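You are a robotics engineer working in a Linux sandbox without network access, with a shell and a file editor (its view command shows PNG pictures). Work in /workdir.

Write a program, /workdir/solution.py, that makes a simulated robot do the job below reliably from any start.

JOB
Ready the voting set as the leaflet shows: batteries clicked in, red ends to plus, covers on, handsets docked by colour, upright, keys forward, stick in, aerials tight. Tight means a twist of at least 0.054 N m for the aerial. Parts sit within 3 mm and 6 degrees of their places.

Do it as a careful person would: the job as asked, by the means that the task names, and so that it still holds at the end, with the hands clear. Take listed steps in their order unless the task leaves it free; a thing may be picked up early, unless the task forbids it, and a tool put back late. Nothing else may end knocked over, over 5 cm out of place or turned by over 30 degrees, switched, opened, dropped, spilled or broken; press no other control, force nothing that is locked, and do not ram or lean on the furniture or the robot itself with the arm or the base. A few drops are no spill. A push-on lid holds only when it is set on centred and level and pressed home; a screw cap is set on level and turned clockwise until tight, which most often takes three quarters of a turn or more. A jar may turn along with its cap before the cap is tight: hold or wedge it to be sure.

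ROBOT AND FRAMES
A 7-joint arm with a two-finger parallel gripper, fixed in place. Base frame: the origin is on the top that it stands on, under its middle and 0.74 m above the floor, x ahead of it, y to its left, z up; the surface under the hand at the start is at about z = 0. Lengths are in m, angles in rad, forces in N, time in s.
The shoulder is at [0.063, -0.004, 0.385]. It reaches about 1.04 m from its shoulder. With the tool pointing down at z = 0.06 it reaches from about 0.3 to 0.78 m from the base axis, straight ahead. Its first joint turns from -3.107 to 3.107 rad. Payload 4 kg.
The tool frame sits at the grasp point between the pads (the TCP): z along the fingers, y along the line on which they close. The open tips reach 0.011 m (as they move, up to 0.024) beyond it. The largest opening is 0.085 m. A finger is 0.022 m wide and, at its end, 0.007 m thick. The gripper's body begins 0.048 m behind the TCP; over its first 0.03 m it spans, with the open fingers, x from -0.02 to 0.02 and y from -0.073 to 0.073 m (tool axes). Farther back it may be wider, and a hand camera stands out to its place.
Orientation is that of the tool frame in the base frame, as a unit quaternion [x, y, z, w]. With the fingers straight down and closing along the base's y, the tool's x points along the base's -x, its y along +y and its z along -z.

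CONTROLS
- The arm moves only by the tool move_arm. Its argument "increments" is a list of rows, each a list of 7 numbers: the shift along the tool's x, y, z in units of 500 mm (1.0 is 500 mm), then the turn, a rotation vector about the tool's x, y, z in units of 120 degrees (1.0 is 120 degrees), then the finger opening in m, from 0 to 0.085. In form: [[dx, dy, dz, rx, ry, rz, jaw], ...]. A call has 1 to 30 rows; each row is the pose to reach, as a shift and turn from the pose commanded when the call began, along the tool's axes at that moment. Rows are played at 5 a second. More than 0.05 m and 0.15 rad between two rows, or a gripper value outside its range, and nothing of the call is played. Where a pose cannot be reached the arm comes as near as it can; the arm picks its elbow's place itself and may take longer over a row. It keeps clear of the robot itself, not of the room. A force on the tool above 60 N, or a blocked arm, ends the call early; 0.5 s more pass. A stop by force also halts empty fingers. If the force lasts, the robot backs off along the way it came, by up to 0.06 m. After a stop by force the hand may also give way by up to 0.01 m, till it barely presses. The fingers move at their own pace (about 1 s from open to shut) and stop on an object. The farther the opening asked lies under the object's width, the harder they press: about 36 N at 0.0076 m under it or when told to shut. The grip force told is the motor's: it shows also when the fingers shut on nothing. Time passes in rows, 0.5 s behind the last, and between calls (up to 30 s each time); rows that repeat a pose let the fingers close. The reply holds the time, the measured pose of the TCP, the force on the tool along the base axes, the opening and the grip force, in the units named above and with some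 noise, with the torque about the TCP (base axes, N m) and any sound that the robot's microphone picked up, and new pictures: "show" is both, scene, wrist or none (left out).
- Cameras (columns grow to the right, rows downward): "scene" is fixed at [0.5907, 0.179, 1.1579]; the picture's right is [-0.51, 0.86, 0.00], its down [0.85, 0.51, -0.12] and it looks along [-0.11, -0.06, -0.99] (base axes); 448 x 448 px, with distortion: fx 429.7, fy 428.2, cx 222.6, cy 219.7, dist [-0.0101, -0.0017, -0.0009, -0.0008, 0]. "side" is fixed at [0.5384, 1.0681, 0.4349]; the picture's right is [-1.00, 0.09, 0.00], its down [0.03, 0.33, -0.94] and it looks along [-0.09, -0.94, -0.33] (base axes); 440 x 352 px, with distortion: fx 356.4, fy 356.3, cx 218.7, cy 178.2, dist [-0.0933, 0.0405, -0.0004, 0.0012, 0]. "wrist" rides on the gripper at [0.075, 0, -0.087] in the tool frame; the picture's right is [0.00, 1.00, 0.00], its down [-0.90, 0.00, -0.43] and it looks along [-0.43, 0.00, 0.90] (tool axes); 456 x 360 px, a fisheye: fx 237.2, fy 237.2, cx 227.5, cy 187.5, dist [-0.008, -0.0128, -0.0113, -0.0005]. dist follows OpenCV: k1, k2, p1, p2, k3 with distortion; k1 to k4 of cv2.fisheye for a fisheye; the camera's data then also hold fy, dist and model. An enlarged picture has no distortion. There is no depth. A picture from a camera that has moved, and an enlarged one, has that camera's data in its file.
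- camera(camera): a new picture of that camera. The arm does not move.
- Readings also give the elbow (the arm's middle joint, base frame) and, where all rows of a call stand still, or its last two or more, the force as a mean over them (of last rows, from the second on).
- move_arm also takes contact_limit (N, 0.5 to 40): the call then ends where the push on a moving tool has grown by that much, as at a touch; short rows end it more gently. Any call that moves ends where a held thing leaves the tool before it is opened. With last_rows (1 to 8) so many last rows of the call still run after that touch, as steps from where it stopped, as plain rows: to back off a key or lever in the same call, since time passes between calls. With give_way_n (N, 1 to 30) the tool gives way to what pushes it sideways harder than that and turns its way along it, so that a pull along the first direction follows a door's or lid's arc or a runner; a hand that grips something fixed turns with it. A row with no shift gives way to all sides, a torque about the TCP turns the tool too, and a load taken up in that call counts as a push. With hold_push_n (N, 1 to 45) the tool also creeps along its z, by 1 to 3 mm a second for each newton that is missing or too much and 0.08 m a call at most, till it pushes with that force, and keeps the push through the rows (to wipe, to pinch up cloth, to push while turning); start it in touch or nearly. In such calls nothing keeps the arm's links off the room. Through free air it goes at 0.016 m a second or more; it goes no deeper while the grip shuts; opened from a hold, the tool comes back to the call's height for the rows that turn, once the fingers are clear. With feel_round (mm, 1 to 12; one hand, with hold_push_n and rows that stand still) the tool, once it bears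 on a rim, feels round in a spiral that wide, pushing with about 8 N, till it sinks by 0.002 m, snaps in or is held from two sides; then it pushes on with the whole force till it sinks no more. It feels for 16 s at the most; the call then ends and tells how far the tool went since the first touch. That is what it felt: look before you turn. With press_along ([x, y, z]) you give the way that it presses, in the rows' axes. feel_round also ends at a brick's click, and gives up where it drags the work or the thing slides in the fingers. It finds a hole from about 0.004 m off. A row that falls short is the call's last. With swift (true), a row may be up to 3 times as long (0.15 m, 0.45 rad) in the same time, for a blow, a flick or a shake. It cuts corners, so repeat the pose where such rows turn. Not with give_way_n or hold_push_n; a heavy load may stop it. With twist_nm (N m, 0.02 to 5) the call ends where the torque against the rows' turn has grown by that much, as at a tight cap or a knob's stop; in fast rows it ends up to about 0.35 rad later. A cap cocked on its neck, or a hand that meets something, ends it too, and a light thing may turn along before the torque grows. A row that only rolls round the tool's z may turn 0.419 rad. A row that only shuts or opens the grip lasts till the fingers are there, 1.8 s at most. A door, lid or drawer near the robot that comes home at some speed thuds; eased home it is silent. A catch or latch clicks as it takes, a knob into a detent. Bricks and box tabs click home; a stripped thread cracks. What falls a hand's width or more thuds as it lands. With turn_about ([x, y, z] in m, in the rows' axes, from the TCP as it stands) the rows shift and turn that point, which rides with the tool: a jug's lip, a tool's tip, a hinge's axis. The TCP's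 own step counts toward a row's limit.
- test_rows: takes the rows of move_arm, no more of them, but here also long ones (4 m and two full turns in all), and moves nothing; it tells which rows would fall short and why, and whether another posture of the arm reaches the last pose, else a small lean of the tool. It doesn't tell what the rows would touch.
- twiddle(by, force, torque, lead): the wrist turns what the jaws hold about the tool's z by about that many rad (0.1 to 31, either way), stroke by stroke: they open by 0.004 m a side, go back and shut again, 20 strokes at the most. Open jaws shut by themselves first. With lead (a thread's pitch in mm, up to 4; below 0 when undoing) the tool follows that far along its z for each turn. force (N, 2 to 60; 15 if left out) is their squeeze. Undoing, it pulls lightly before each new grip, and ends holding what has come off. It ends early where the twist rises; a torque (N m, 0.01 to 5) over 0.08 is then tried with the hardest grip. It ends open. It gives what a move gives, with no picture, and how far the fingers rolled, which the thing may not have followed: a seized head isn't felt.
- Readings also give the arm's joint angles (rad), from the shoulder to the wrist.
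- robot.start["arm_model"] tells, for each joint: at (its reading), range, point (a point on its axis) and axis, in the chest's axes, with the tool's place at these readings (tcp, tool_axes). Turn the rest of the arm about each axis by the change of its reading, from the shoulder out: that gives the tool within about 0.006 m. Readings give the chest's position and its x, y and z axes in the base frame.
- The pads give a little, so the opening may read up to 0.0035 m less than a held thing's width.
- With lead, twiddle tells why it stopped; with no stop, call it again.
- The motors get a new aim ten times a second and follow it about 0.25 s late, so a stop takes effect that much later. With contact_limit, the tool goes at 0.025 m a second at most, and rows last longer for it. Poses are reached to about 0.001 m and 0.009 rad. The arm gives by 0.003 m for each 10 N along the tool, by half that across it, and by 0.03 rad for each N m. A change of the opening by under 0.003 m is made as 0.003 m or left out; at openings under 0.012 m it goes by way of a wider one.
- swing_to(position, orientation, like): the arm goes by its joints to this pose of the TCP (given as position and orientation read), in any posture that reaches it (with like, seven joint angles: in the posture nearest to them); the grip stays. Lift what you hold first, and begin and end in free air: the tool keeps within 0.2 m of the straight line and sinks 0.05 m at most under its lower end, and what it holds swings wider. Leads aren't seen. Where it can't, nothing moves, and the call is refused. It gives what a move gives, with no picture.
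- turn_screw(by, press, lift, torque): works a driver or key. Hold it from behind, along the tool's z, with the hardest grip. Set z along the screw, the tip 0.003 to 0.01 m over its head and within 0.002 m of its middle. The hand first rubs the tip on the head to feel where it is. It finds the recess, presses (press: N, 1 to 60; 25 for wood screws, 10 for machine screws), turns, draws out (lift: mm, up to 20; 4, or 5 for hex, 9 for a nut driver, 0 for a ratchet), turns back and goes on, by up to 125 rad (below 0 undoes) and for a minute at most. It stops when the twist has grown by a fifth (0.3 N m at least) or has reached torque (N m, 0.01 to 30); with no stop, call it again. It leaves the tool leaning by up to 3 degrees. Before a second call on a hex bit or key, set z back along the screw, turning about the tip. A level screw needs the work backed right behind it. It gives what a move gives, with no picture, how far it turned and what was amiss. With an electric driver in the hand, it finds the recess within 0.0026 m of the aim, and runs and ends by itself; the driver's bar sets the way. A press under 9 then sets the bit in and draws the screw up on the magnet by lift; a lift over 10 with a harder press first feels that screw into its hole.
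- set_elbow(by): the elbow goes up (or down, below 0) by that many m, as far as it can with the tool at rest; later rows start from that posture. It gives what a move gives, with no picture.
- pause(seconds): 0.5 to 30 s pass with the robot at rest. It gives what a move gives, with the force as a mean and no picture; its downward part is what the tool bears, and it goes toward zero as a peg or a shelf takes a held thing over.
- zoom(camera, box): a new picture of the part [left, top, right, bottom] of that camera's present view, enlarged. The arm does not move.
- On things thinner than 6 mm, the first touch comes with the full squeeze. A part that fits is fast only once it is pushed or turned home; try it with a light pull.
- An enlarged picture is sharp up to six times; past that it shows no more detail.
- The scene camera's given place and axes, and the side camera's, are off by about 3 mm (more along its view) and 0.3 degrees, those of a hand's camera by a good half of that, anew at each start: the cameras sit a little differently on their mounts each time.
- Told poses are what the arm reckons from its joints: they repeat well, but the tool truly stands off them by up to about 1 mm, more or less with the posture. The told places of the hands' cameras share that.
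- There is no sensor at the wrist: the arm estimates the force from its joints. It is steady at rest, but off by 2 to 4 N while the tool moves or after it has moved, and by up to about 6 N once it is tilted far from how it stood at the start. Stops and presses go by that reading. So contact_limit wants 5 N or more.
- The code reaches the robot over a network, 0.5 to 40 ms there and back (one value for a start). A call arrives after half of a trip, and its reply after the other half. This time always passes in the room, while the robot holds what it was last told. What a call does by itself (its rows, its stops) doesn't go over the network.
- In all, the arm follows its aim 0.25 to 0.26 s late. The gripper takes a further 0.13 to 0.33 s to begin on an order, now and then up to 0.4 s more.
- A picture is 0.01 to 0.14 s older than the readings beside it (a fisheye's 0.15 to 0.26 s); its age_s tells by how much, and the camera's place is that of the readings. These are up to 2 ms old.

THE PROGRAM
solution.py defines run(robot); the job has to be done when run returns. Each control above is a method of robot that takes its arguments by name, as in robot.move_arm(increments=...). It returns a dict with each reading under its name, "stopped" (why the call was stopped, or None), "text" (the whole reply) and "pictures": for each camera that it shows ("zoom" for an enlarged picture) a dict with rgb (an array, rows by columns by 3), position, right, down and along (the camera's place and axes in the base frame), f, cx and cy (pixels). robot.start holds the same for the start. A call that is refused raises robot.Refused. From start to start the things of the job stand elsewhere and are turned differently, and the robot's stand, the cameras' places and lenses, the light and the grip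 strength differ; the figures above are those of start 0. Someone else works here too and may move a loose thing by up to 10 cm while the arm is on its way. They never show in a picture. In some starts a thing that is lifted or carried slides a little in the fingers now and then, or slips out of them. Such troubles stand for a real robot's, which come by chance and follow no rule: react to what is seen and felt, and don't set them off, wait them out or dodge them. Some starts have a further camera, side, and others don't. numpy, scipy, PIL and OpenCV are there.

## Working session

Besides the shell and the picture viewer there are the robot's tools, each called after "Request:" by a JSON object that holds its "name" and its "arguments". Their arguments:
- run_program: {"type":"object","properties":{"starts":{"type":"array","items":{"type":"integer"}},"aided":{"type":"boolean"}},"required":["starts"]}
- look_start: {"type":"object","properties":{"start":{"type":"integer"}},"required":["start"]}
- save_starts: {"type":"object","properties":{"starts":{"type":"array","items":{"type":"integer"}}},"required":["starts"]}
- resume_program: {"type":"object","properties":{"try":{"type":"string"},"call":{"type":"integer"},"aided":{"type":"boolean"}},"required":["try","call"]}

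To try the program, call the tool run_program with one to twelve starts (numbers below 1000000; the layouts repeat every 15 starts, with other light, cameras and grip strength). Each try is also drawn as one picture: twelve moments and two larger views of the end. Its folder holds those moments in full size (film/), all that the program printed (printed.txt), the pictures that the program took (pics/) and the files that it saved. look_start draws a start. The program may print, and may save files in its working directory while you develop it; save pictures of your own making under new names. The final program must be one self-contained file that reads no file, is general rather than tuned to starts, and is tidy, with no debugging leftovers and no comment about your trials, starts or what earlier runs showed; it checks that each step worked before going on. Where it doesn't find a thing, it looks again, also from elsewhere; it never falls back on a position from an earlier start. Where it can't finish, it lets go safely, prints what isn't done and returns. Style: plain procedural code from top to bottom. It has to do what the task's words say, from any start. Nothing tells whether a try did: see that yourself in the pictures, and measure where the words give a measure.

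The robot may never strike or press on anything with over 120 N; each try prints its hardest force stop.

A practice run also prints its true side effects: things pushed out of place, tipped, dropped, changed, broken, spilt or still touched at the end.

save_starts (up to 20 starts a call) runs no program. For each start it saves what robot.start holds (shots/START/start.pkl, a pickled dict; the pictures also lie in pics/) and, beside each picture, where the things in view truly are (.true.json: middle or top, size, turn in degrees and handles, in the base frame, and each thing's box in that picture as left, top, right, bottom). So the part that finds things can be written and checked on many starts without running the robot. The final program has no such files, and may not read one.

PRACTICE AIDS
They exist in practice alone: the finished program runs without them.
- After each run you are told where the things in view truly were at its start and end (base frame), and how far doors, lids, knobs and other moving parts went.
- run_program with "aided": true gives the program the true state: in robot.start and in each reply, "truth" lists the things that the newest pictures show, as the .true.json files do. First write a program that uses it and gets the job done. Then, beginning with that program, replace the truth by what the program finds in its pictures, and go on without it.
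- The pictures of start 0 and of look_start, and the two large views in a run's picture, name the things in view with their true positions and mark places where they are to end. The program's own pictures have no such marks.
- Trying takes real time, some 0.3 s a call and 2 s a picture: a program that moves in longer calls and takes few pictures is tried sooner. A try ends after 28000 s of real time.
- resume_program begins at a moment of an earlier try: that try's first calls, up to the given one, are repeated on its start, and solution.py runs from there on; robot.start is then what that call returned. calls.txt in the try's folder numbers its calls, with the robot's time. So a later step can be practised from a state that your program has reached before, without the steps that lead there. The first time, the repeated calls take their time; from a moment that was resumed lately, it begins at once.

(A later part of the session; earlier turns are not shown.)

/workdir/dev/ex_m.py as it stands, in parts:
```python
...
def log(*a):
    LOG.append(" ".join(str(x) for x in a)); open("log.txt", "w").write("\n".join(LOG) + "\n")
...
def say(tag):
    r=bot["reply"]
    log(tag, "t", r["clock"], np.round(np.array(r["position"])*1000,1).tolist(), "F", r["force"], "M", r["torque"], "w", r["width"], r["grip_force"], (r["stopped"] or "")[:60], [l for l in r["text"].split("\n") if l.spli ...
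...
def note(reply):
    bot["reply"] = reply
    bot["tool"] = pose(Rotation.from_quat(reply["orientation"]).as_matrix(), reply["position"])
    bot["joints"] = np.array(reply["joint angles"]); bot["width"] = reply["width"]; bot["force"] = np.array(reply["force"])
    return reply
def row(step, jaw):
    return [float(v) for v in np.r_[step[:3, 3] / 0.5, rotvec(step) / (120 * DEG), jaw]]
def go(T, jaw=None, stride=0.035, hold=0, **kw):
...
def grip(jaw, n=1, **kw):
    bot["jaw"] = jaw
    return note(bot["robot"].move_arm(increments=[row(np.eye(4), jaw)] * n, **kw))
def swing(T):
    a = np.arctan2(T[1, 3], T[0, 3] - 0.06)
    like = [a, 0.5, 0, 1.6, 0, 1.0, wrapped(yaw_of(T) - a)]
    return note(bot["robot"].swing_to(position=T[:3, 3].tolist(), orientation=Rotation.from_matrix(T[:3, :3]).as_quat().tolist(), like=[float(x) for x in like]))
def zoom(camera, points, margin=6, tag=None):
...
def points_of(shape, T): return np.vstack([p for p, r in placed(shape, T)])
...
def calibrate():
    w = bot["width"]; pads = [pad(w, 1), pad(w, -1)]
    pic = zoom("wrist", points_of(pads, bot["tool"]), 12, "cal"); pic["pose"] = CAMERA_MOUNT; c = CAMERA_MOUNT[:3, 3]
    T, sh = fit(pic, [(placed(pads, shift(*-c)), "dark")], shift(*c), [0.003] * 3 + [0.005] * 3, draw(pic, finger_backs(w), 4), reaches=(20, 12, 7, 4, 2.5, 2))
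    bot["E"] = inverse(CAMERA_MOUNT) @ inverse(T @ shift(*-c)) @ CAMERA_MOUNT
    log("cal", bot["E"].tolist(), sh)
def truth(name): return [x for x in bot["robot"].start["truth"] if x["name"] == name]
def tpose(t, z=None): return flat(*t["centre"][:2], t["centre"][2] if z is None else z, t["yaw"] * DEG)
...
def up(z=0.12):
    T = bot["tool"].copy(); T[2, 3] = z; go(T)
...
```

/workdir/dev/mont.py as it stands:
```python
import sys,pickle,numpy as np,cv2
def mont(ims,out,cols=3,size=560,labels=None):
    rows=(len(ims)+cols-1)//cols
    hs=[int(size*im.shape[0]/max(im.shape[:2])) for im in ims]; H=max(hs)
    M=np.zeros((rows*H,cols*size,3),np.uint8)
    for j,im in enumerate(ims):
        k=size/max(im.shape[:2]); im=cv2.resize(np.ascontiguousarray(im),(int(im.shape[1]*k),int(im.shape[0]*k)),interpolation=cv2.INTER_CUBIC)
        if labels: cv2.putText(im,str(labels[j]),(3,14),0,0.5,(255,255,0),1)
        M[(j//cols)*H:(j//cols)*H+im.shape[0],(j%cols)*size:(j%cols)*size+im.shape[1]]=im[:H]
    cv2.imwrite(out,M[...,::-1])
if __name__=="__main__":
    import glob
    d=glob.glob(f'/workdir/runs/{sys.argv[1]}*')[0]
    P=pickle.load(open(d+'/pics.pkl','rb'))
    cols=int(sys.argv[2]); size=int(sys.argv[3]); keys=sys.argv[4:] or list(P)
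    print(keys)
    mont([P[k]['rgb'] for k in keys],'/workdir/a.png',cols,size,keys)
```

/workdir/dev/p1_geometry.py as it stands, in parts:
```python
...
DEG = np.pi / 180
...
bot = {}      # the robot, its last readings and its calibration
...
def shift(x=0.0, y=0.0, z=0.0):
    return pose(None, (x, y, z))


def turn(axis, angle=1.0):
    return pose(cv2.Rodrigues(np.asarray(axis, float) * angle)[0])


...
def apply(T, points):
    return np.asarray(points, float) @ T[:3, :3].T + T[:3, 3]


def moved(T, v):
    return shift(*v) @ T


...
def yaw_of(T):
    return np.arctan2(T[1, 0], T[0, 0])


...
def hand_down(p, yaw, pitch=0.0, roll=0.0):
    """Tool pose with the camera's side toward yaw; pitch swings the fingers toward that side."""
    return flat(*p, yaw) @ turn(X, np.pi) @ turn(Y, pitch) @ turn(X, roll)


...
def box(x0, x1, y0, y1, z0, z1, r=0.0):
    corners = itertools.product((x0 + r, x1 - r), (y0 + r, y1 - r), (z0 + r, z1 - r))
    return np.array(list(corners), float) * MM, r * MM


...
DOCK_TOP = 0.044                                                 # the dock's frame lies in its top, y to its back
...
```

View /workdir/a.png

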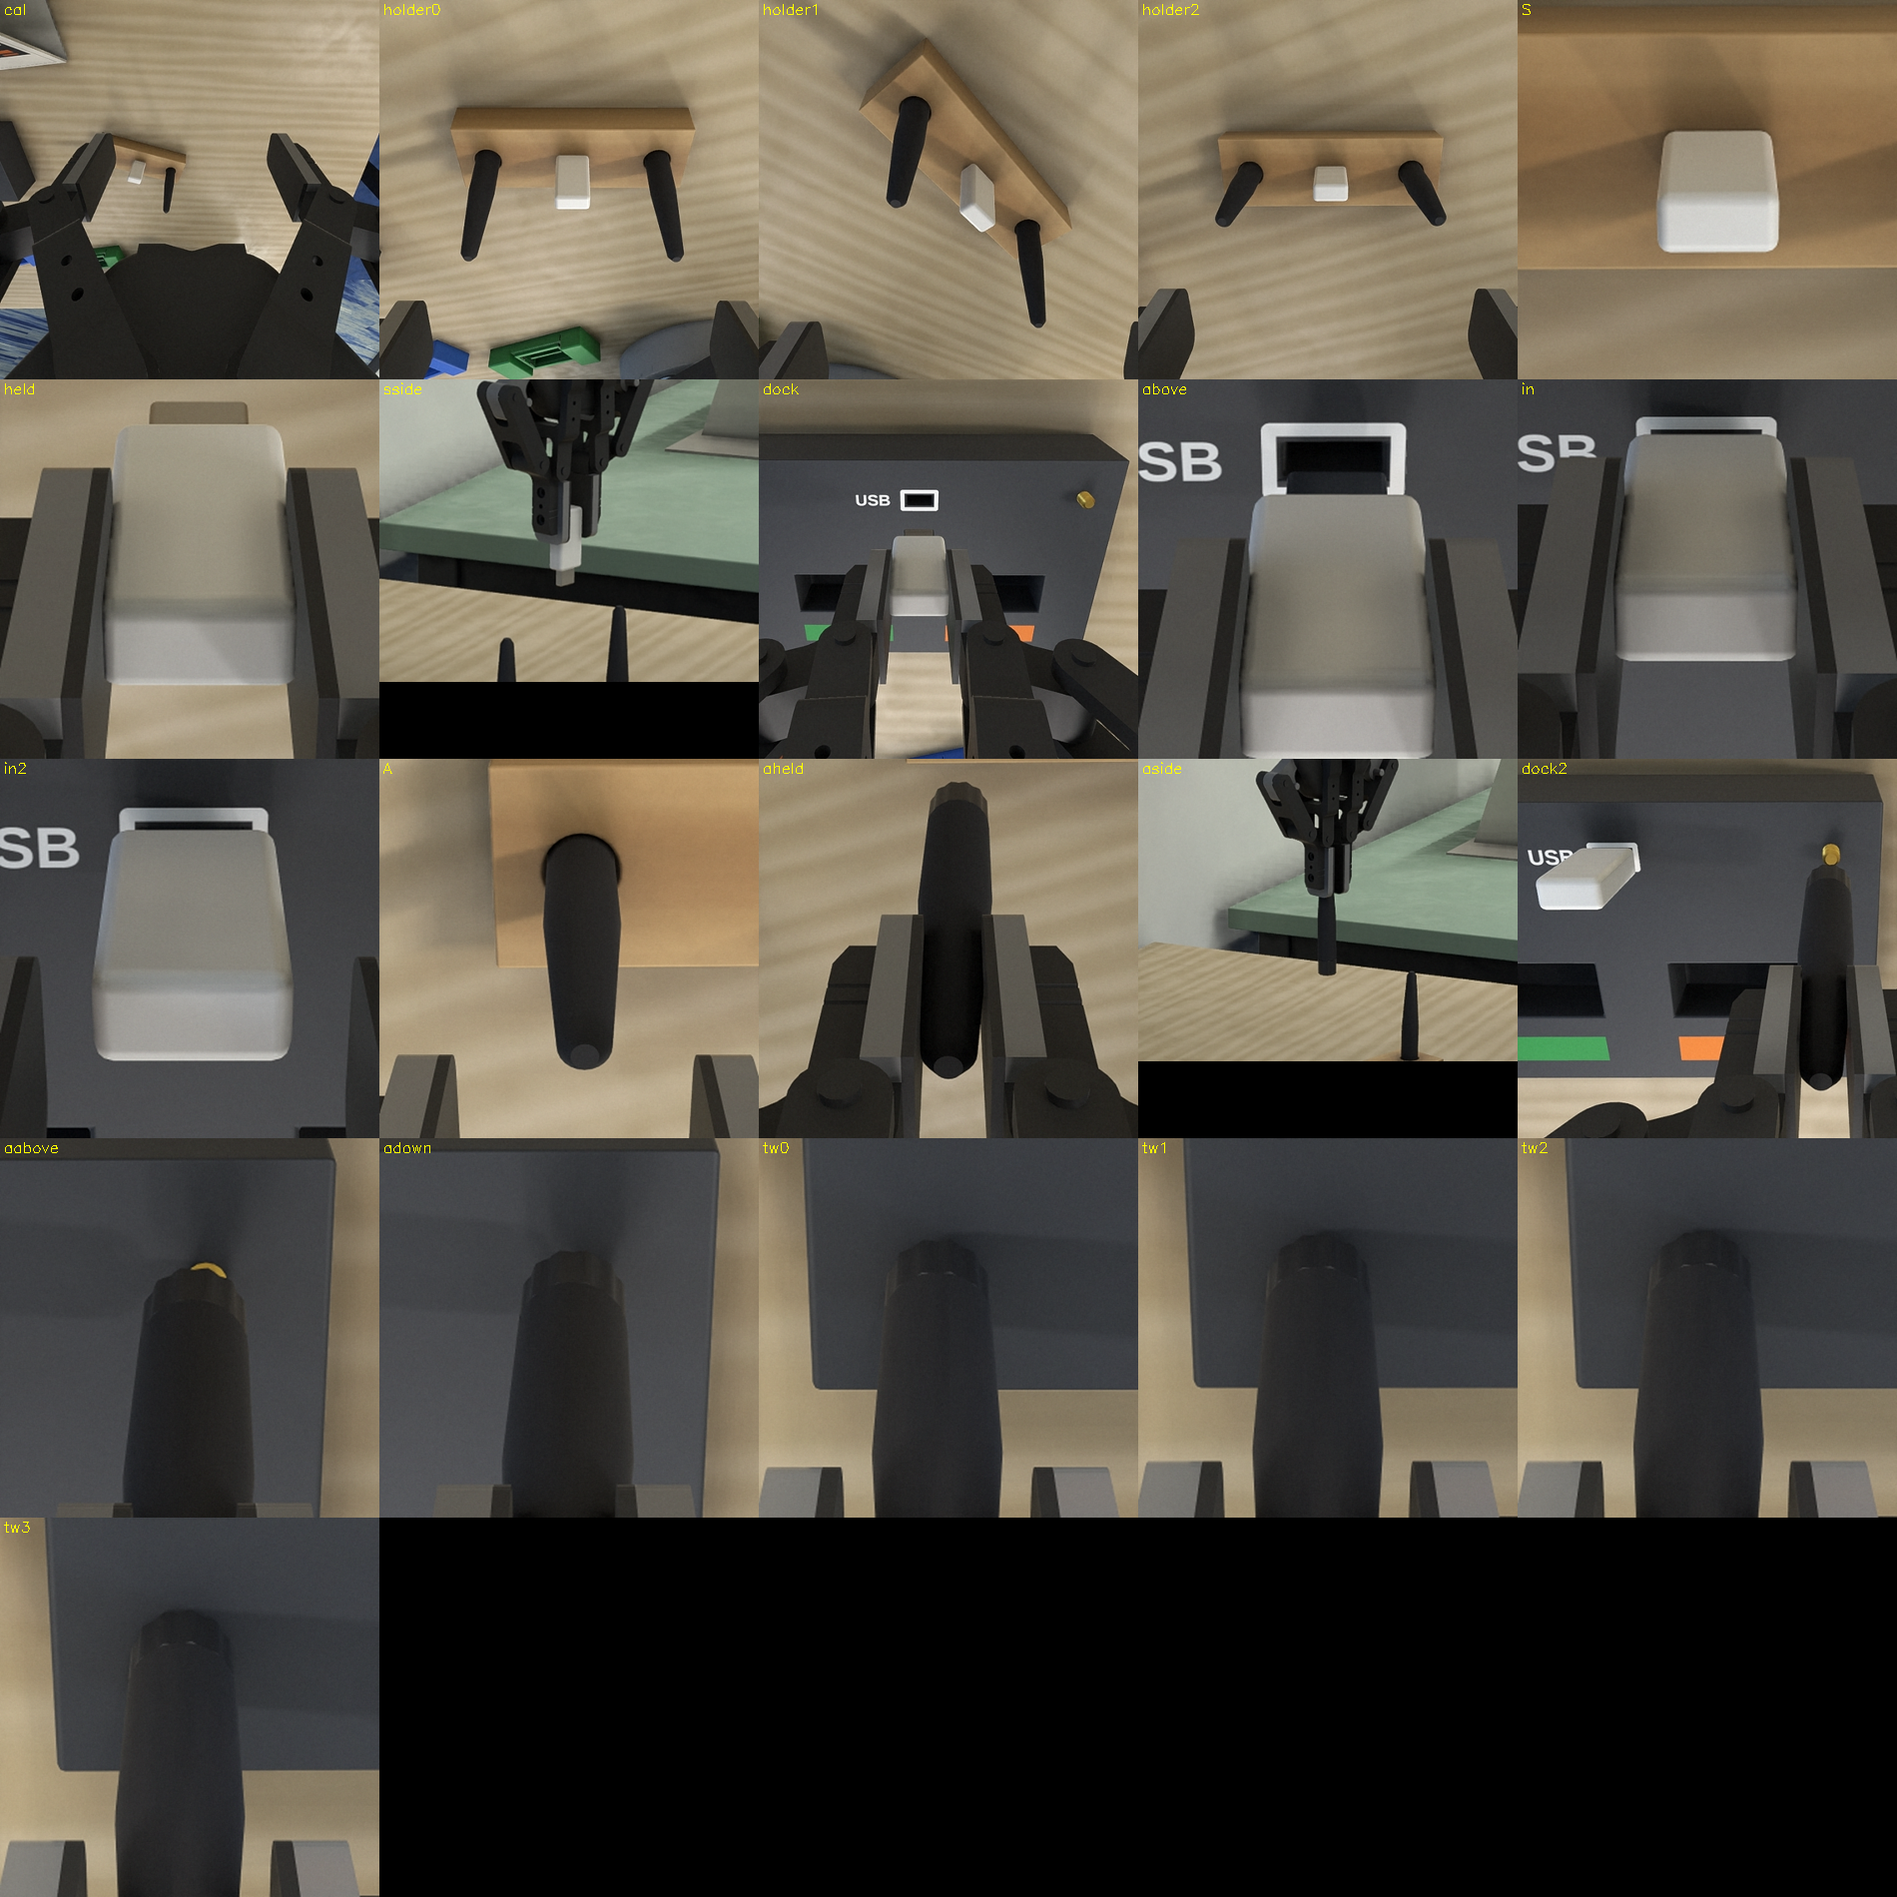

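```bash
cd /workdir/dev; tail -28 ../runs/011_start8/calls.txt | tr '\n' ';'
cat > ex8.py <<'E'
def tr(name, k=0):
    r = bot["robot"].camera(camera="wrist")
    log("   truth", [(t["centre"], t["yaw"], t["tilt"], t["foot_top_z"]) for t in r["truth"] if t["name"] == name])
def trial():
    tr("aerial")
    r = note(bot["robot"].twiddle(by=1.0, force=20, torque=0.075, lead=1.0)); say("twiddle"); tr("aerial")
    r = note(bot["robot"].twiddle(by=1.0, force=40, torque=0.075)); say("twiddle"); tr("aerial")
    grip(0.0); grip(0.0, 2); say("gripped"); tr("aerial")
    for k in range(4): go(moved(bot["tool"], (0, 0, 0.001))); say(" pull")
    tr("aerial")
    for k in range(7):
        go(moved(bot["tool"], (0, 0, -0.001))); say(" push")
    tr("aerial")
    for k in range(8):
        note(bot["robot"].move_arm(increments=[row(turn(Z, 0.1 * j), 0.0) for j in (1, 2, 3, 4, 4)])); say(" turn")
        if k % 2: tr("aerial")
    grip(0.03); up(0.2); tr("aerial")
    S = tpose(truth("receiver stick")[0])
    G = hand_down(S[:3, 3] + [0, 0, 0.023 + 0.024], yaw_of(S) + np.pi / 2)
    swing(moved(G, (0, 0, 0.06))); grip(0.0); go(moved(G, (0, 0, 0.004)))
    for k in range(36):
        r = go(moved(bot["tool"], (0, 0, -0.001))); say(" step")
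        if r["stopped"] or r["force"][2] > 46: break
    up(0.15); grip(0.05); tr("receiver stick")
    zoom("wrist", apply(S, [[0, 0, -0.02], [0.0, 0.0, 0.023]]), 15, "in2"); up(0.2)
E
cat p1_geometry.py p2_arm.py p3_vision.py ex_m.py ex8.py > ../solution.py
```

```text
73 70.0 s move_arm;74 71.3 s move_arm;75 72.2 s move_arm;76 72.3 s zoom;77 72.3 s zoom;78 74.2 s swing_to;79 75.6 s move_arm;80 75.6 s zoom;81 76.6 s move_arm;82 77.5 s move_arm;83 77.5 s zoom;84 78.3 s move_arm;85 79.0 s move_arm;86 79.7 s move_arm;87 80.4 s move_arm;88 81.2 s move_arm;89 81.9 s move_arm;90 82.6 s move_arm;91 82.6 s zoom;92 104.9 s twiddle;93 105.0 s zoom;94 136.9 s twiddle;95 136.9 s zoom;96 168.9 s twiddle;97 168.9 s zoom;98 200.6 s twiddle;99 200.7 s zoom;100 201.6 s move_arm;
```

Request:
{"name": "resume_program", "arguments": {"try": "011_start8", "call": 99, "aided": true}}

```text
start 8: the program ran to its end; ended at 294 s after 79 calls; force stops 0; side effects: none; picture: runs/012_start8/film.png
truly, at the start (base frame, m): voting dock middle [0.532, -0.01, 0.027], turned -136.0 degrees; blue voting handset middle [0.324, 0.155, 0.012], turned -116.0 degrees; green voting handset middle [0.2, 0.052, 0.012], turned -125.0 degrees; orange voting handset middle [0.452, 0.229, 0.012], turned -25.0 degrees; battery middle [0.586, 0.42, 0.007], turned 54.0 degrees; battery middle [0.644, 0.258, 0.007], turned 21.0 degrees; blue battery cover middle [0.826, 0.295, 0.006], turned 168.0 degrees; battery middle [0.492, 0.409, 0.007], turned 36.0 degrees; battery middle [0.54, 0.369, 0.007], turned 82.0 degrees; green battery cover middle [0.599, 0.189, 0.006], turned -137.0 degrees; battery middle [0.481, 0.32, 0.007], turned -30.0 degrees; battery middle [0.717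, 0.296, 0.007], turned 56.0 degrees; orange battery cover middle [0.711, 0.134, 0.006], turned -86.0 degrees; aerial middle [0.343, -0.21, 0.05], turned -155.0 degrees; aerial middle [0.253, -0.253, 0.05], turned -155.0 degrees; receiver stick middle [0.298, -0.232, 0.035], turned -155.0 degrees
truly, at the end (base frame, m): voting dock middle [0.534, -0.009, 0.027], turned -136.0 degrees; blue voting handset middle [0.324, 0.155, 0.012], turned -116.0 degrees; green voting handset middle [0.2, 0.052, 0.012], turned -125.0 degrees; orange voting handset middle [0.452, 0.229, 0.012], turned -25.0 degrees; battery middle [0.586, 0.42, 0.007], turned 54.0 degrees; battery middle [0.644, 0.258, 0.007], turned 21.0 degrees; blue battery cover middle [0.826, 0.295, 0.006], turned 168.0 degrees; battery middle [0.492, 0.409, 0.007], turned 36.0 degrees; battery middle [0.54, 0.369, 0.007], turned 82.0 degrees; green battery cover middle [0.599, 0.189, 0.006], turned -137.0 degrees; battery middle [0.481, 0.32, 0.007], turned -30.0 degrees; battery middle [0.717, 0.296, 0.007], turned 56.0 degrees; orange battery cover middle [0.711, 0.134, 0.006], turned -86.0 degrees; aerial middle [0.479, -0.121, 0.091], turned -169.0 degrees; aerial middle [0.252, -0.254, 0.05], turned -155.0 degrees; receiver stick middle [0.533, -0.066, 0.063], turned -135.0 degrees
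```

```bash
cd /workdir/dev; cut -c1-230 ../runs/012_start8/log.txt
```

```text
   truth [([0.477, -0.121, 0.091], -132.0, 0, [0.045, 0.136]), ([0.252, -0.254, 0.05], -155.0, 0, [0.004, 0.095])]
twiddle t 222.1 [476.5, -120.9, 133.8] F [-0.6, 0.0, -0.6] M [-0.11, -0.21, -0.04] w 0.0165 0.1 the twist at the wrist rose to the torque asked for ['fingers rolled: 0.367', 'strokes: 2', 'stopped: the twist at the wrist rose to t
   truth [([0.477, -0.121, 0.091], -170.0, 0, [0.045, 0.136]), ([0.252, -0.254, 0.05], -155.0, 0, [0.004, 0.095])]
twiddle t 234.0 [476.5, -120.9, 133.6] F [-0.3, 0.2, -1.0] M [0.03, -0.17, -0.09] w 0.0176 0.1 the twist at the wrist rose to the torque asked for ['fingers rolled: 0.017', 'strokes: 2', 'stopped: the twist at the wrist rose to th
   truth [([0.477, -0.121, 0.091], -166.0, 0, [0.045, 0.136]), ([0.252, -0.254, 0.05], -155.0, 0, [0.004, 0.095])]
gripped t 236.3 [476.5, -120.8, 133.6] F [-0.3, 0.3, -1.0] M [0.03, -0.17, -0.15] w 0.0108 43.8  
   truth [([0.477, -0.121, 0.091], -166.0, 0, [0.045, 0.136]), ([0.252, -0.254, 0.05], -155.0, 0, [0.004, 0.095])]
 pull t 237.8 [476.1, -120.7, 133.6] F [-0.1, 0.2, -3.8] M [0.03, -0.18, -0.16] w 0.0108 43.8  
 pull t 238.6 [476.3, -120.2, 134.6] F [0.4, 1.2, -4.7] M [-0.02, -0.15, -0.22] w 0.0108 43.5  
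 pull t 239.3 [477.2, -120.4, 135.4] F [0.5, 1.3, -4.9] M [0.05, -0.09, -0.15] w 0.0108 44.0  
 pull t 240.0 [476.9, -120.3, 136.0] F [1.0, 1.8, -8.0] M [0.02, -0.08, -0.09] w 0.0108 43.8  
   truth [([0.477, -0.12, 0.093], -166.0, 0, [0.048, 0.139]), ([0.252, -0.254, 0.05], -155.0, 0, [0.004, 0.095])]
 push t 240.8 [476.5, -120.5, 135.7] F [1.4, 2.3, -7.9] M [0.06, -0.08, -0.11] w 0.0108 43.8  
 push t 241.5 [476.4, -120.6, 134.8] F [0.3, 0.4, -6.4] M [0.08, -0.11, -0.07] w 0.0108 43.4  
 push t 242.2 [476.2, -120.9, 133.8] F [-0.8, -0.9, -5.7] M [0.15, -0.18, -0.07] w 0.0108 43.7  
 push t 242.9 [476.2, -121.1, 133.5] F [-0.6, -1.0, -4.9] M [0.17, -0.17, -0.04] w 0.0108 43.7  
 push t 244.4 [476.2, -121.1, 133.5] F [-1.3, -0.4, 1.7] M [0.18, -0.12, -0.03] w 0.0108 44.1  
 push t 245.1 [476.2, -121.1, 133.5] F [-1.8, -0.1, 4.1] M [0.17, -0.1, -0.04] w 0.0108 44.0  
 push t 245.9 [476.2, -121.1, 133.5] F [-2.4, 0.2, 6.5] M [0.14, -0.08, -0.04] w 0.0108 43.7  
   truth [([0.476, -0.121, 0.091], -166.0, 0, [0.045, 0.136]), ([0.252, -0.254, 0.05], -155.0, 0, [0.004, 0.095])]
 turn t 247.4 [477.0, -122.0, 133.6] F [-1.4, -3.0, 4.9] M [0.07, 0.0, 0.08] w 0.0108 44.3  
 turn t 248.9 [476.6, -122.5, 133.8] F [-2.5, -3.4, 5.4] M [0.12, -0.19, 0.13] w 0.0108 43.4  
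   truth [([0.476, -0.121, 0.091], -170.0, 0, [0.045, 0.136]), ([0.252, -0.254, 0.05], -155.0, 0, [0.004, 0.095])]
 turn t 250.7 [475.7, -121.8, 133.7] F [-4.4, -5.9, 8.0] M [0.15, -0.24, 0.03] w 0.0108 43.9  ['out of reach, approached as far as the arm can: row 2 (row 2: joint 7 at its end (1 is at the shoulder); short by 0.002 m and 0.052 ra
 turn t 251.4 [475.7, -121.8, 133.7] F [-4.4, -5.9, 8.1] M [0.13, -0.22, 0.02] w 0.0108 43.8  ['out of reach, approached as far as the arm can: row 1 (row 1: joint 7 at its end (1 is at the shoulder); short by 0.0 m and 0.105 rad)
   truth [([0.475, -0.121, 0.091], -170.0, 0, [0.045, 0.136]), ([0.252, -0.254, 0.05], -155.0, 0, [0.004, 0.095])]
 turn t 252.2 [475.7, -121.8, 133.7] F [-4.3, -5.8, 8.0] M [0.11, -0.21, 0.01] w 0.0108 43.7  ['out of reach, approached as far as the arm can: row 1 (row 1: joint 7 at its end (1 is at the shoulder); short by 0.0 m and 0.105 rad)
 turn t 252.9 [475.7, -121.8, 133.7] F [-4.2, -5.8, 8.1] M [0.11, -0.21, 0.01] w 0.0108 43.8  ['out of reach, approached as far as the arm can: row 1 (row 1: joint 7 at its end (1 is at the shoulder); short by 0.0 m and 0.105 rad)
   truth [([0.475, -0.121, 0.091], -170.0, 0, [0.045, 0.136]), ([0.252, -0.254, 0.05], -155.0, 0, [0.004, 0.095])]
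 turn t 253.6 [475.7, -121.8, 133.7] F [-4.1, -5.7, 8.0] M [0.1, -0.21, 0.01] w 0.0108 43.8  ['out of reach, approached as far as the arm can: row 1 (row 1: joint 7 at its end (1 is at the shoulder); short by 0.0 m and 0.105 rad)'
 turn t 254.4 [475.7, -121.8, 133.7] F [-4.2, -5.8, 8.1] M [0.12, -0.2, -0.01] w 0.0108 43.7  ['out of reach, approached as far as the arm can: row 1 (row 1: joint 7 at its end (1 is at the shoulder); short by 0.0 m and 0.105 rad)
   truth [([0.475, -0.121, 0.091], -170.0, 0, [0.045, 0.136]), ([0.252, -0.254, 0.05], -155.0, 0, [0.004, 0.095])]
   truth [([0.475, -0.121, 0.091], -170.0, 0, [0.045, 0.136]), ([0.252, -0.254, 0.05], -155.0, 0, [0.004, 0.095])]
 step t 268.2 [531.8, -67.7, 113.4] F [0.1, -1.0, -0.7] M [0.06, -0.19, 0.01] w 0.0 32.3  
 step t 268.9 [531.4, -67.6, 112.4] F [0.0, -1.1, -0.3] M [0.08, -0.19, 0.01] w 0.0 32.3  
 step t 269.6 [531.5, -67.6, 111.3] F [0.2, -1.3, -0.1] M [0.14, -0.22, -0.07] w 0.0 32.1  
 step t 270.3 [531.7, -67.7, 111.3] F [0.0, -1.3, 1.7] M [0.14, -0.24, -0.09] w 0.0 32.3  
 step t 271.1 [531.5, -67.7, 111.2] F [-0.1, -1.5, 2.4] M [0.15, -0.23, -0.08] w 0.0 31.4  
 step t 271.8 [531.7, -67.8, 111.2] F [-0.4, -1.5, 4.3] M [0.16, -0.19, -0.09] w 0.0 32.1  
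 step t 272.5 [532.2, -67.9, 111.2] F [-0.9, -1.7, 6.1] M [0.13, -0.22, -0.07] w 0.0 32.0  
 step t 273.2 [532.1, -67.8, 111.0] F [-1.0, -1.9, 7.8] M [0.15, -0.22, -0.06] w 0.0 32.0  
 step t 274.0 [532.6, -67.9, 110.8] F [-1.5, -1.9, 9.7] M [0.11, -0.26, -0.11] w 0.0 31.9  
 step t 274.7 [533.1, -68.1, 110.4] F [-1.6, -2.0, 11.3] M [0.1, -0.25, -0.1] w 0.0 32.1  
 step t 275.4 [533.1, -67.9, 110.2] F [-2.0, -2.2, 13.8] M [0.08, -0.22, -0.13] w 0.0 32.5  
 step t 276.1 [533.8, -68.5, 109.9] F [-2.1, -1.5, 14.5] M [0.04, -0.19, -0.07] w 0.0 34.2  
 step t 276.9 [533.6, -68.2, 109.9] F [-2.6, -2.3, 15.3] M [0.06, -0.14, -0.07] w 0.0 33.8  
 step t 277.6 [533.6, -68.2, 109.9] F [-3.2, -2.4, 17.3] M [0.07, -0.13, -0.08] w 0.0 33.6  
 step t 278.3 [533.8, -68.2, 109.8] F [-3.7, -2.4, 19.2] M [0.07, -0.12, -0.06] w 0.0 34.0  
 step t 279.0 [534.2, -68.3, 109.5] F [-3.0, -1.2, 20.2] M [0.1, -0.13, -0.08] w 0.0 33.8  
 step t 279.8 [534.3, -68.6, 109.3] F [-4.1, -1.1, 22.6] M [0.11, -0.12, -0.05] w 0.0 33.8  
 step t 280.5 [534.3, -68.6, 109.3] F [-3.9, -1.6, 24.3] M [0.11, -0.11, -0.05] w 0.0 33.7  
 step t 281.2 [534.4, -68.6, 109.2] F [-4.5, -1.6, 26.3] M [0.12, -0.09, -0.04] w 0.0 33.9  
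 step t 281.9 [534.6, -68.7, 109.2] F [-4.9, -1.6, 28.2] M [0.12, -0.07, -0.04] w 0.0 34.4  
 step t 282.7 [534.8, -68.9, 109.1] F [-5.5, -1.5, 30.1] M [0.11, -0.04, -0.01] w 0.0 33.9  
 step t 283.4 [534.9, -69.0, 109.3] F [-5.2, -1.6, 30.1] M [0.11, -0.05, -0.01] w 0.0 33.7  
 step t 284.1 [535.1, -69.2, 109.2] F [-6.1, -1.5, 32.5] M [0.13, -0.03, 0.0] w 0.0 33.7  
 step t 284.8 [535.1, -69.1, 109.2] F [-5.9, -1.9, 33.7] M [0.11, -0.04, 0.01] w 0.0 33.7  
 step t 285.6 [535.2, -69.1, 109.2] F [-6.5, -1.8, 35.7] M [0.12, -0.02, 0.0] w 0.0 33.5  
 step t 286.3 [535.2, -69.0, 109.2] F [-7.2, -1.8, 37.8] M [0.13, 0.01, -0.01] w 0.0 33.9  
 step t 287.0 [535.2, -69.0, 109.1] F [-7.8, -1.6, 39.9] M [0.14, 0.02, 0.0] w 0.0 34.2  
 step t 287.7 [535.3, -68.9, 109.1] F [-8.5, -1.5, 41.8] M [0.13, 0.04, -0.01] w 0.0 33.8  
 step t 288.5 [535.3, -68.8, 109.1] F [-9.0, -1.4, 43.8] M [0.15, 0.07, 0.0] w 0.0 34.1  
 step t 289.2 [535.4, -68.8, 109.1] F [-9.7, -1.3, 45.7] M [0.14, 0.08, 0.01] w 0.0 33.8  
 step t 289.9 [535.4, -68.7, 109.0] F [-10.3, -1.3, 47.8] M [0.14, 0.11, 0.03] w 0.0 34.1  
   truth [([0.533, -0.066, 0.063], -135.0, 1, [0.04, 0.086])]
```

```bash
cd /workdir/dev; ls ../runs/002_start2/pics ../pics 2>/dev/null | head -40
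cat > ex9.py <<'E'
def trial():
    up(0.3); swing(hand_down([0.35, -0.4, 0.2], -0.8)); grip(0.085, 3); calibrate()
    S = tpose(truth("receiver stick")[0]); D = tpose(truth("voting dock")[0], DOCK_TOP)
    yaw = yaw_of(S) + np.pi / 2
    for k, (dy, pitch) in enumerate([(0, -30), (np.pi, -25)]):
        T = hand_down(S[:3, 3] + [0, 0, 0.01], yaw + dy, pitch * DEG) @ shift(0, 0, -0.075)
        swing(moved(T, (0, 0, 0.1))); go(T, hold=2)
        zoom("wrist", points_of([box(-12, 12, -8, 8, -15, 25)], S), 5, f"stick{k}"); up(0.2)
    P = apply(D, [0.04, 0.04, 0])
    for k, (dy, pitch, back) in enumerate([(np.pi / 2, 25, 0.0), (-np.pi / 2, 0, 0)]):
        T = hand_down(P + [0, 0, 0.05], yaw_of(D) + dy, 0) @ shift(-0.07, 0, 0)
        swing(moved(T, (0, 0, 0.1))); go(T, hold=2)
        zoom("wrist", points_of([box(30, 50, 34, 46, 0, 0)], D), 5, f"port{k}"); up(0.2)
    T = hand_down(apply(D, [0.0, -0.03, 0.16]), yaw_of(D) + np.pi / 2, 30 * DEG)
    swing(moved(T, (0, 0, 0.05))); go(T, hold=2)
    r = bot["robot"].camera(camera="wrist"); PICS["leaf"] = r["pictures"]["wrist"]
    for k, b in enumerate([(60, 20, 230, 190), (220, 20, 390, 190), (60, 110, 230, 280), (220, 110, 390, 280)]):
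        PICS[f"leaf{k}"] = bot["robot"].zoom(camera="wrist", box=list(b))["pictures"]["zoom"]
E
cat p1_geometry.py p2_arm.py p3_vision.py ex_m.py ex9.py > ../solution.py
```

```text
../pics:

../runs/002_start2/pics:
000_scene.json
000_scene.png
000_side.json
000_side.png
000_wrist.json
000_wrist.png
001_zoom.json
001_zoom.png
002_zoom.json
002_zoom.png
003_zoom.json
003_zoom.png
004_zoom.json
004_zoom.png
005_zoom.json
005_zoom.png
006_zoom.json
006_zoom.png
007_zoom.json
007_zoom.png
008_zoom.json
008_zoom.png
009_zoom.json
009_zoom.png
```

Request:
{"name": "run_program", "arguments": {"starts": [8], "aided": true}}

```text
start 8: the program crashed; ended at 15 s after 9 calls; force stops 0; side effects: none; picture: runs/013_start8/film.png
truly, at the start (base frame, m): voting dock middle [0.532, -0.01, 0.027], turned -136.0 degrees; blue voting handset middle [0.324, 0.155, 0.012], turned -116.0 degrees; green voting handset middle [0.2, 0.052, 0.012], turned -125.0 degrees; orange voting handset middle [0.452, 0.229, 0.012], turned -25.0 degrees; battery middle [0.586, 0.42, 0.007], turned 54.0 degrees; battery middle [0.644, 0.258, 0.007], turned 21.0 degrees; blue battery cover middle [0.826, 0.295, 0.006], turned 168.0 degrees; battery middle [0.492, 0.409, 0.007], turned 36.0 degrees; battery middle [0.54, 0.369, 0.007], turned 82.0 degrees; green battery cover middle [0.599, 0.189, 0.006], turned -137.0 degrees; battery middle [0.481, 0.32, 0.007], turned -30.0 degrees; battery middle [0.717, 0.296, 0.007], turned 56.0 degrees; orange battery cover middle [0.711, 0.134, 0.006], turned -86.0 degrees; aerial middle [0.343, -0.21, 0.05], turned -155.0 degrees; aerial middle [0.253, -0.253, 0.05], turned -155.0 degrees; receiver stick middle [0.298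, -0.232, 0.035], turned -155.0 degrees
truly, at the end (base frame, m): voting dock middle [0.532, -0.01, 0.027], turned -136.0 degrees; blue voting handset middle [0.324, 0.155, 0.012], turned -116.0 degrees; green voting handset middle [0.2, 0.052, 0.012], turned -125.0 degrees; orange voting handset middle [0.452, 0.229, 0.012], turned -25.0 degrees; battery middle [0.586, 0.42, 0.007], turned 54.0 degrees; battery middle [0.644, 0.258, 0.007], turned 21.0 degrees; blue battery cover middle [0.826, 0.295, 0.006], turned 168.0 degrees; battery middle [0.492, 0.409, 0.007], turned 36.0 degrees; battery middle [0.54, 0.369, 0.007], turned 82.0 degrees; green battery cover middle [0.599, 0.189, 0.006], turned -137.0 degrees; battery middle [0.481, 0.32, 0.007], turned -30.0 degrees; battery middle [0.717, 0.296, 0.007], turned 56.0 degrees; orange battery cover middle [0.711, 0.134, 0.006], turned -86.0 degrees; aerial middle [0.343, -0.21, 0.05], turned -155.0 degrees; aerial middle [0.253, -0.253, 0.05], turned -155.0 degrees; receiver stick middle [0.298, -0.232, 0.035], turned -155.0 degrees
Traceback (most recent call last):
  File "solution.py", line 476, in run
    try: trial()
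         ~~~~~^^
  File "solution.py", line 484, in trial
    swing(moved(T, (0, 0, 0.1))); go(T, hold=2)
    ~~~~~^^^^^^^^^^^^^^^^^^^^^^^
  File "solution.py", line 430, in swing
    return note(bot["robot"].swing_to(position=T[:3, 3].tolist(), orientation=Rotation.from_matrix(T[:3, :3]).as_quat().tolist(), like=[float(x) for x in like]))
                ~~~~~~~~~~~~~~~~~~~~~^^^^^^^^^^^^^^^^^^^^^^^^^^^^^^^^^^^^^^^^^^^^^^^^^^^^^^^^^^^^^^^^^^^^^^^^^^^^^^^^^^^^^^^^^^^^^^^^^^^^^^^^^^^^^^^^^^^^^^^^^^^
Refused: it found no way there; nothing moved
```

```bash
cd /workdir/dev; python3 mont.py 013 4 470 stick0 stick1 port0 port1 leaf0 leaf1 leaf2 leaf3
```

```text
['stick0', 'stick1', 'port0', 'port1', 'leaf0', 'leaf1', 'leaf2', 'leaf3']Traceback (most recent call last):
  File "/workdir/dev/mont.py", line 17, in <module>
    mont([P[k]['rgb'] for k in keys],'/workdir/a.png',cols,size,keys)
          ~^^^
KeyError: 'stick1'
```

View /workdir/a.png

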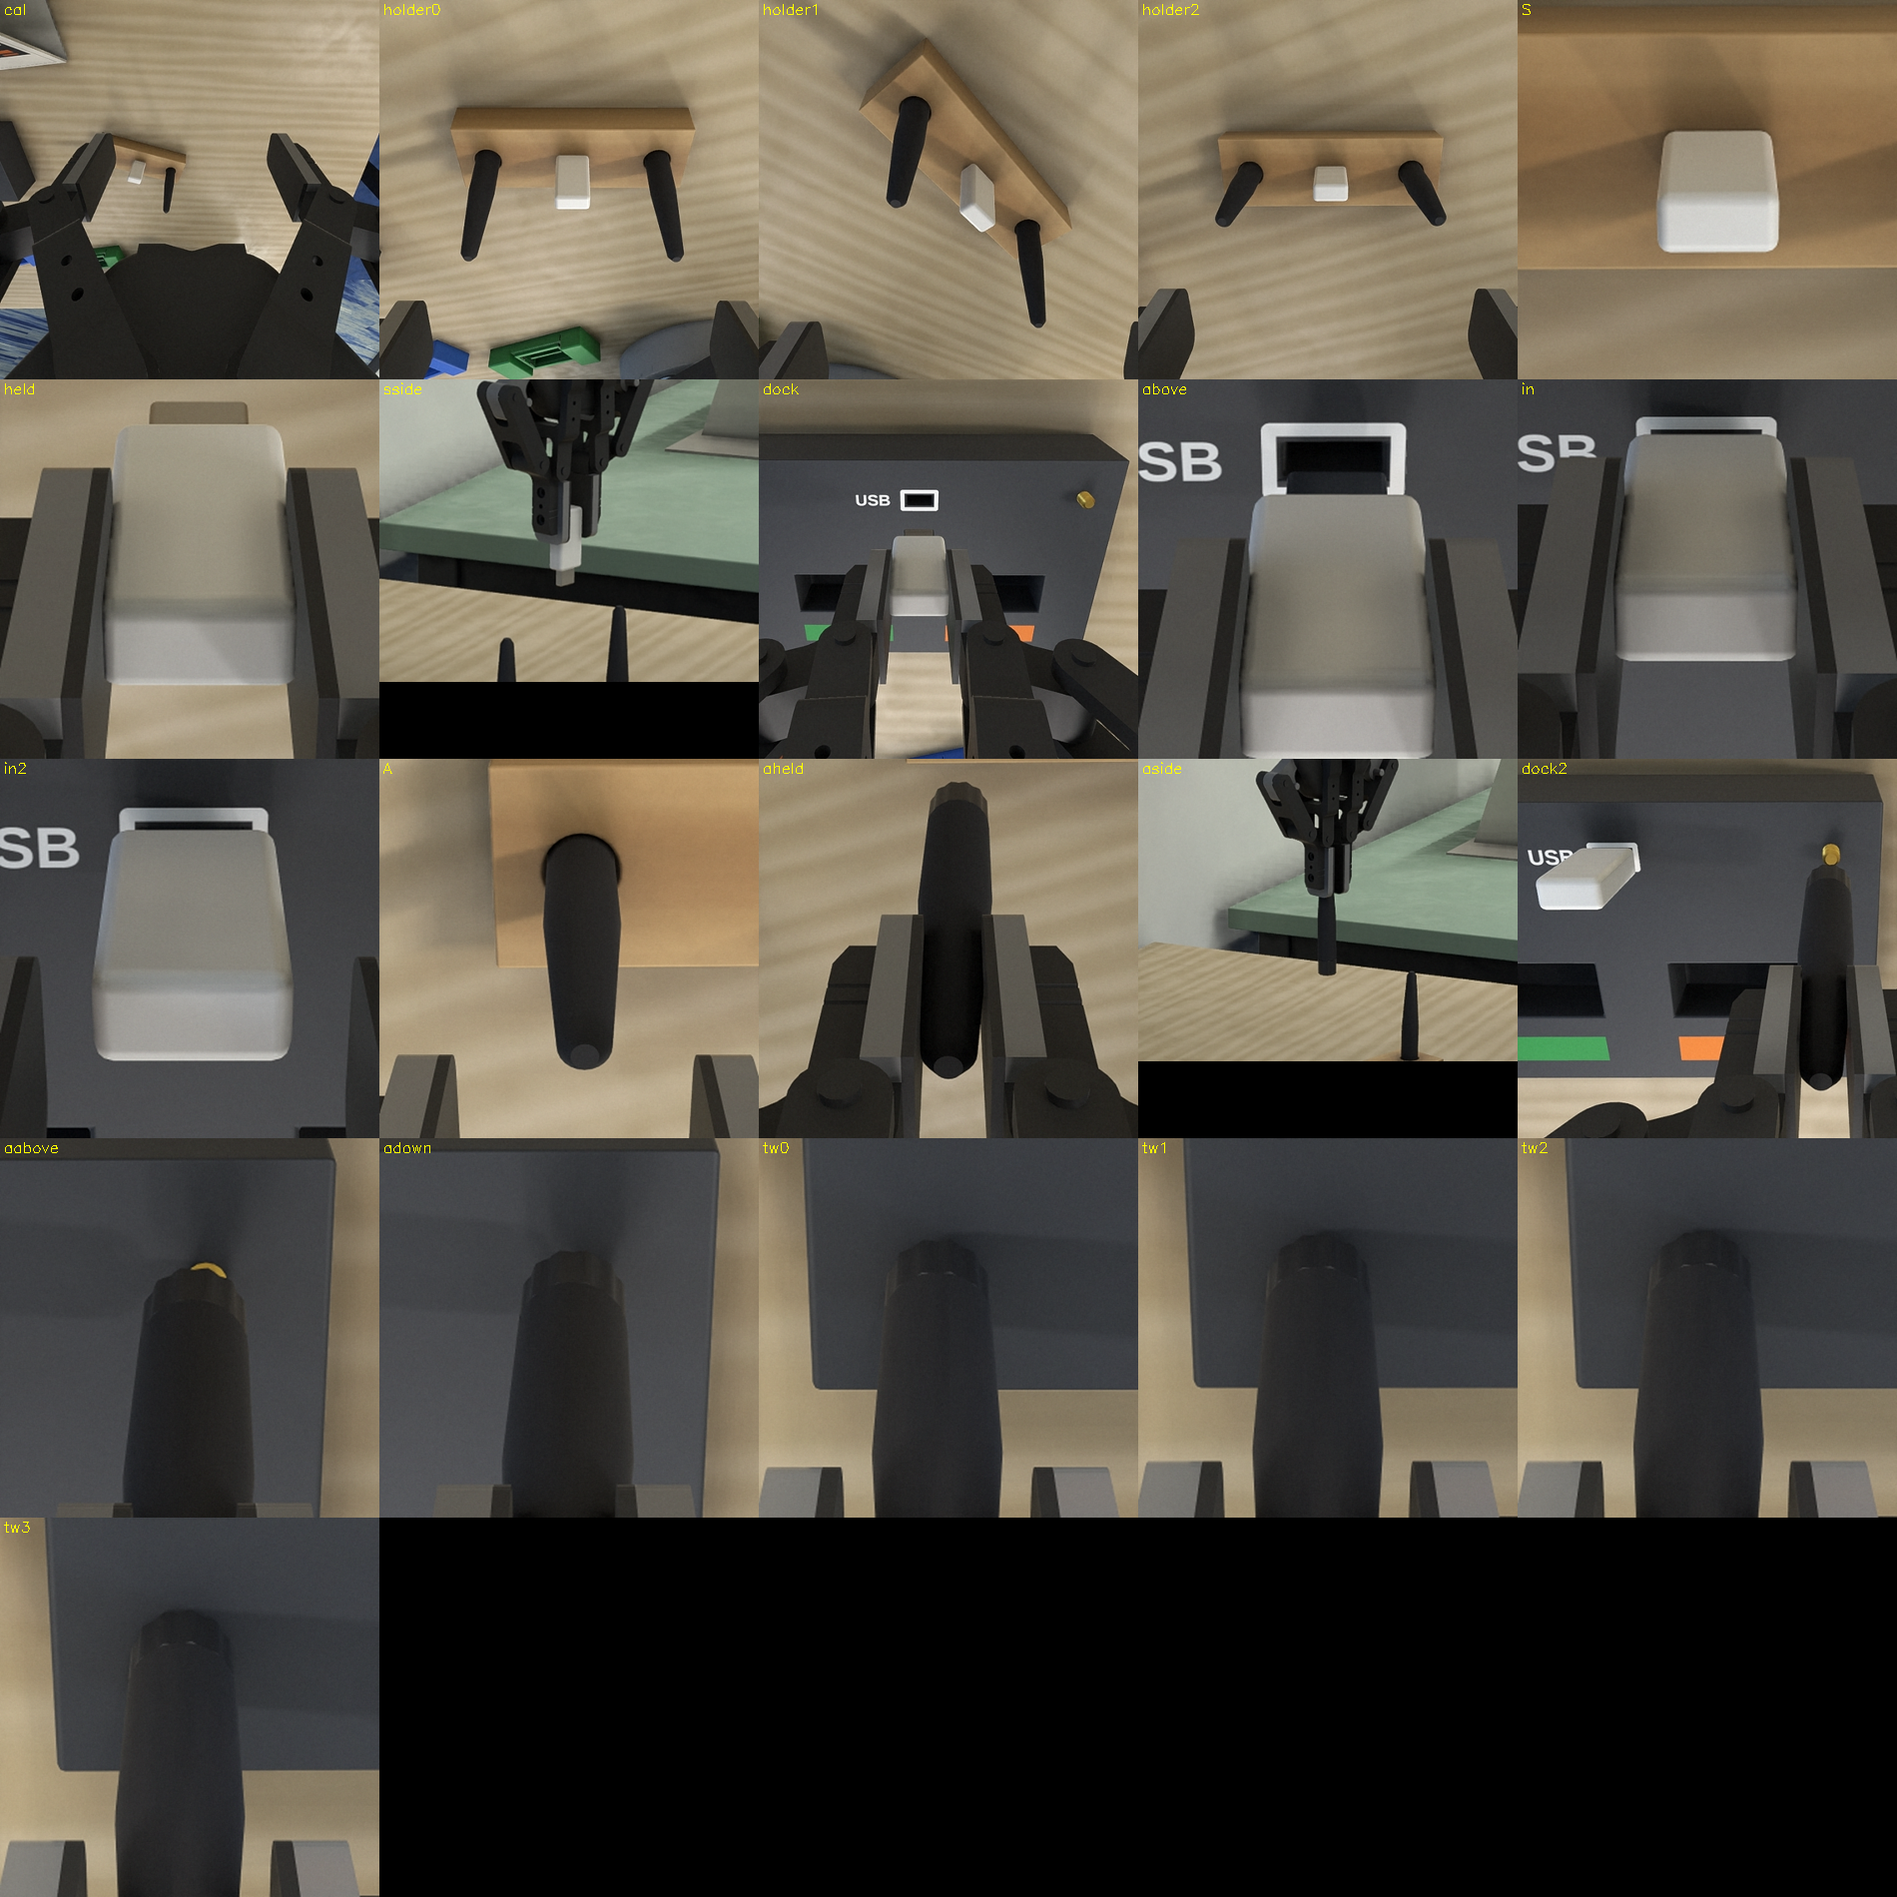

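```bash
cd /workdir/dev; sed -i 's/(np.pi, -25)\]/(np.pi, 0)]/; s/@ shift(0, 0, -0.075)/@ shift(0.02 * k, 0, -0.075)/' ex9.py; cat p1_geometry.py p2_arm.py p3_vision.py ex_m.py ex9.py > ../solution.py
```

```text
(no output)
```

Request:
{"name": "run_program", "arguments": {"starts": [8], "aided": true}}

```text
start 8: the program ran to its end; ended at 67 s after 27 calls; force stops 0; side effects: none; picture: runs/014_start8/film.png
truly, at the start (base frame, m): voting dock middle [0.532, -0.01, 0.027], turned -136.0 degrees; blue voting handset middle [0.324, 0.155, 0.012], turned -116.0 degrees; green voting handset middle [0.2, 0.052, 0.012], turned -125.0 degrees; orange voting handset middle [0.452, 0.229, 0.012], turned -25.0 degrees; battery middle [0.586, 0.42, 0.007], turned 54.0 degrees; battery middle [0.644, 0.258, 0.007], turned 21.0 degrees; blue battery cover middle [0.826, 0.295, 0.006], turned 168.0 degrees; battery middle [0.492, 0.409, 0.007], turned 36.0 degrees; battery middle [0.54, 0.369, 0.007], turned 82.0 degrees; green battery cover middle [0.599, 0.189, 0.006], turned -137.0 degrees; battery middle [0.481, 0.32, 0.007], turned -30.0 degrees; battery middle [0.717, 0.296, 0.007], turned 56.0 degrees; orange battery cover middle [0.711, 0.134, 0.006], turned -86.0 degrees; aerial middle [0.343, -0.21, 0.05], turned -155.0 degrees; aerial middle [0.253, -0.253, 0.05], turned -155.0 degrees; receiver stick middle [0.298, -0.232, 0.035], turned -155.0 degrees
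truly, at the end (base frame, m): voting dock middle [0.532, -0.01, 0.027], turned -136.0 degrees; blue voting handset middle [0.324, 0.155, 0.012], turned -116.0 degrees; green voting handset middle [0.2, 0.052, 0.012], turned -125.0 degrees; orange voting handset middle [0.452, 0.229, 0.012], turned -25.0 degrees; battery middle [0.586, 0.42, 0.007], turned 54.0 degrees; battery middle [0.644, 0.258, 0.007], turned 21.0 degrees; blue battery cover middle [0.826, 0.295, 0.006], turned 168.0 degrees; battery middle [0.492, 0.409, 0.007], turned 36.0 degrees; battery middle [0.54, 0.369, 0.007], turned 82.0 degrees; green battery cover middle [0.599, 0.189, 0.006], turned -137.0 degrees; battery middle [0.481, 0.32, 0.007], turned -30.0 degrees; battery middle [0.717, 0.296, 0.007], turned 56.0 degrees; orange battery cover middle [0.711, 0.134, 0.006], turned -86.0 degrees; aerial middle [0.343, -0.21, 0.05], turned -155.0 degrees; aerial middle [0.253, -0.253, 0.05], turned -155.0 degrees; receiver stick middle [0.298, -0.232, 0.035], turned -155.0 degrees
```

```bash
cd /workdir/dev; python3 mont.py 014 4 400 stick0 stick1 port0 port1 leaf0 leaf1 leaf2 leaf3
```

```text
['stick0', 'stick1', 'port0', 'port1', 'leaf0', 'leaf1', 'leaf2', 'leaf3']
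```

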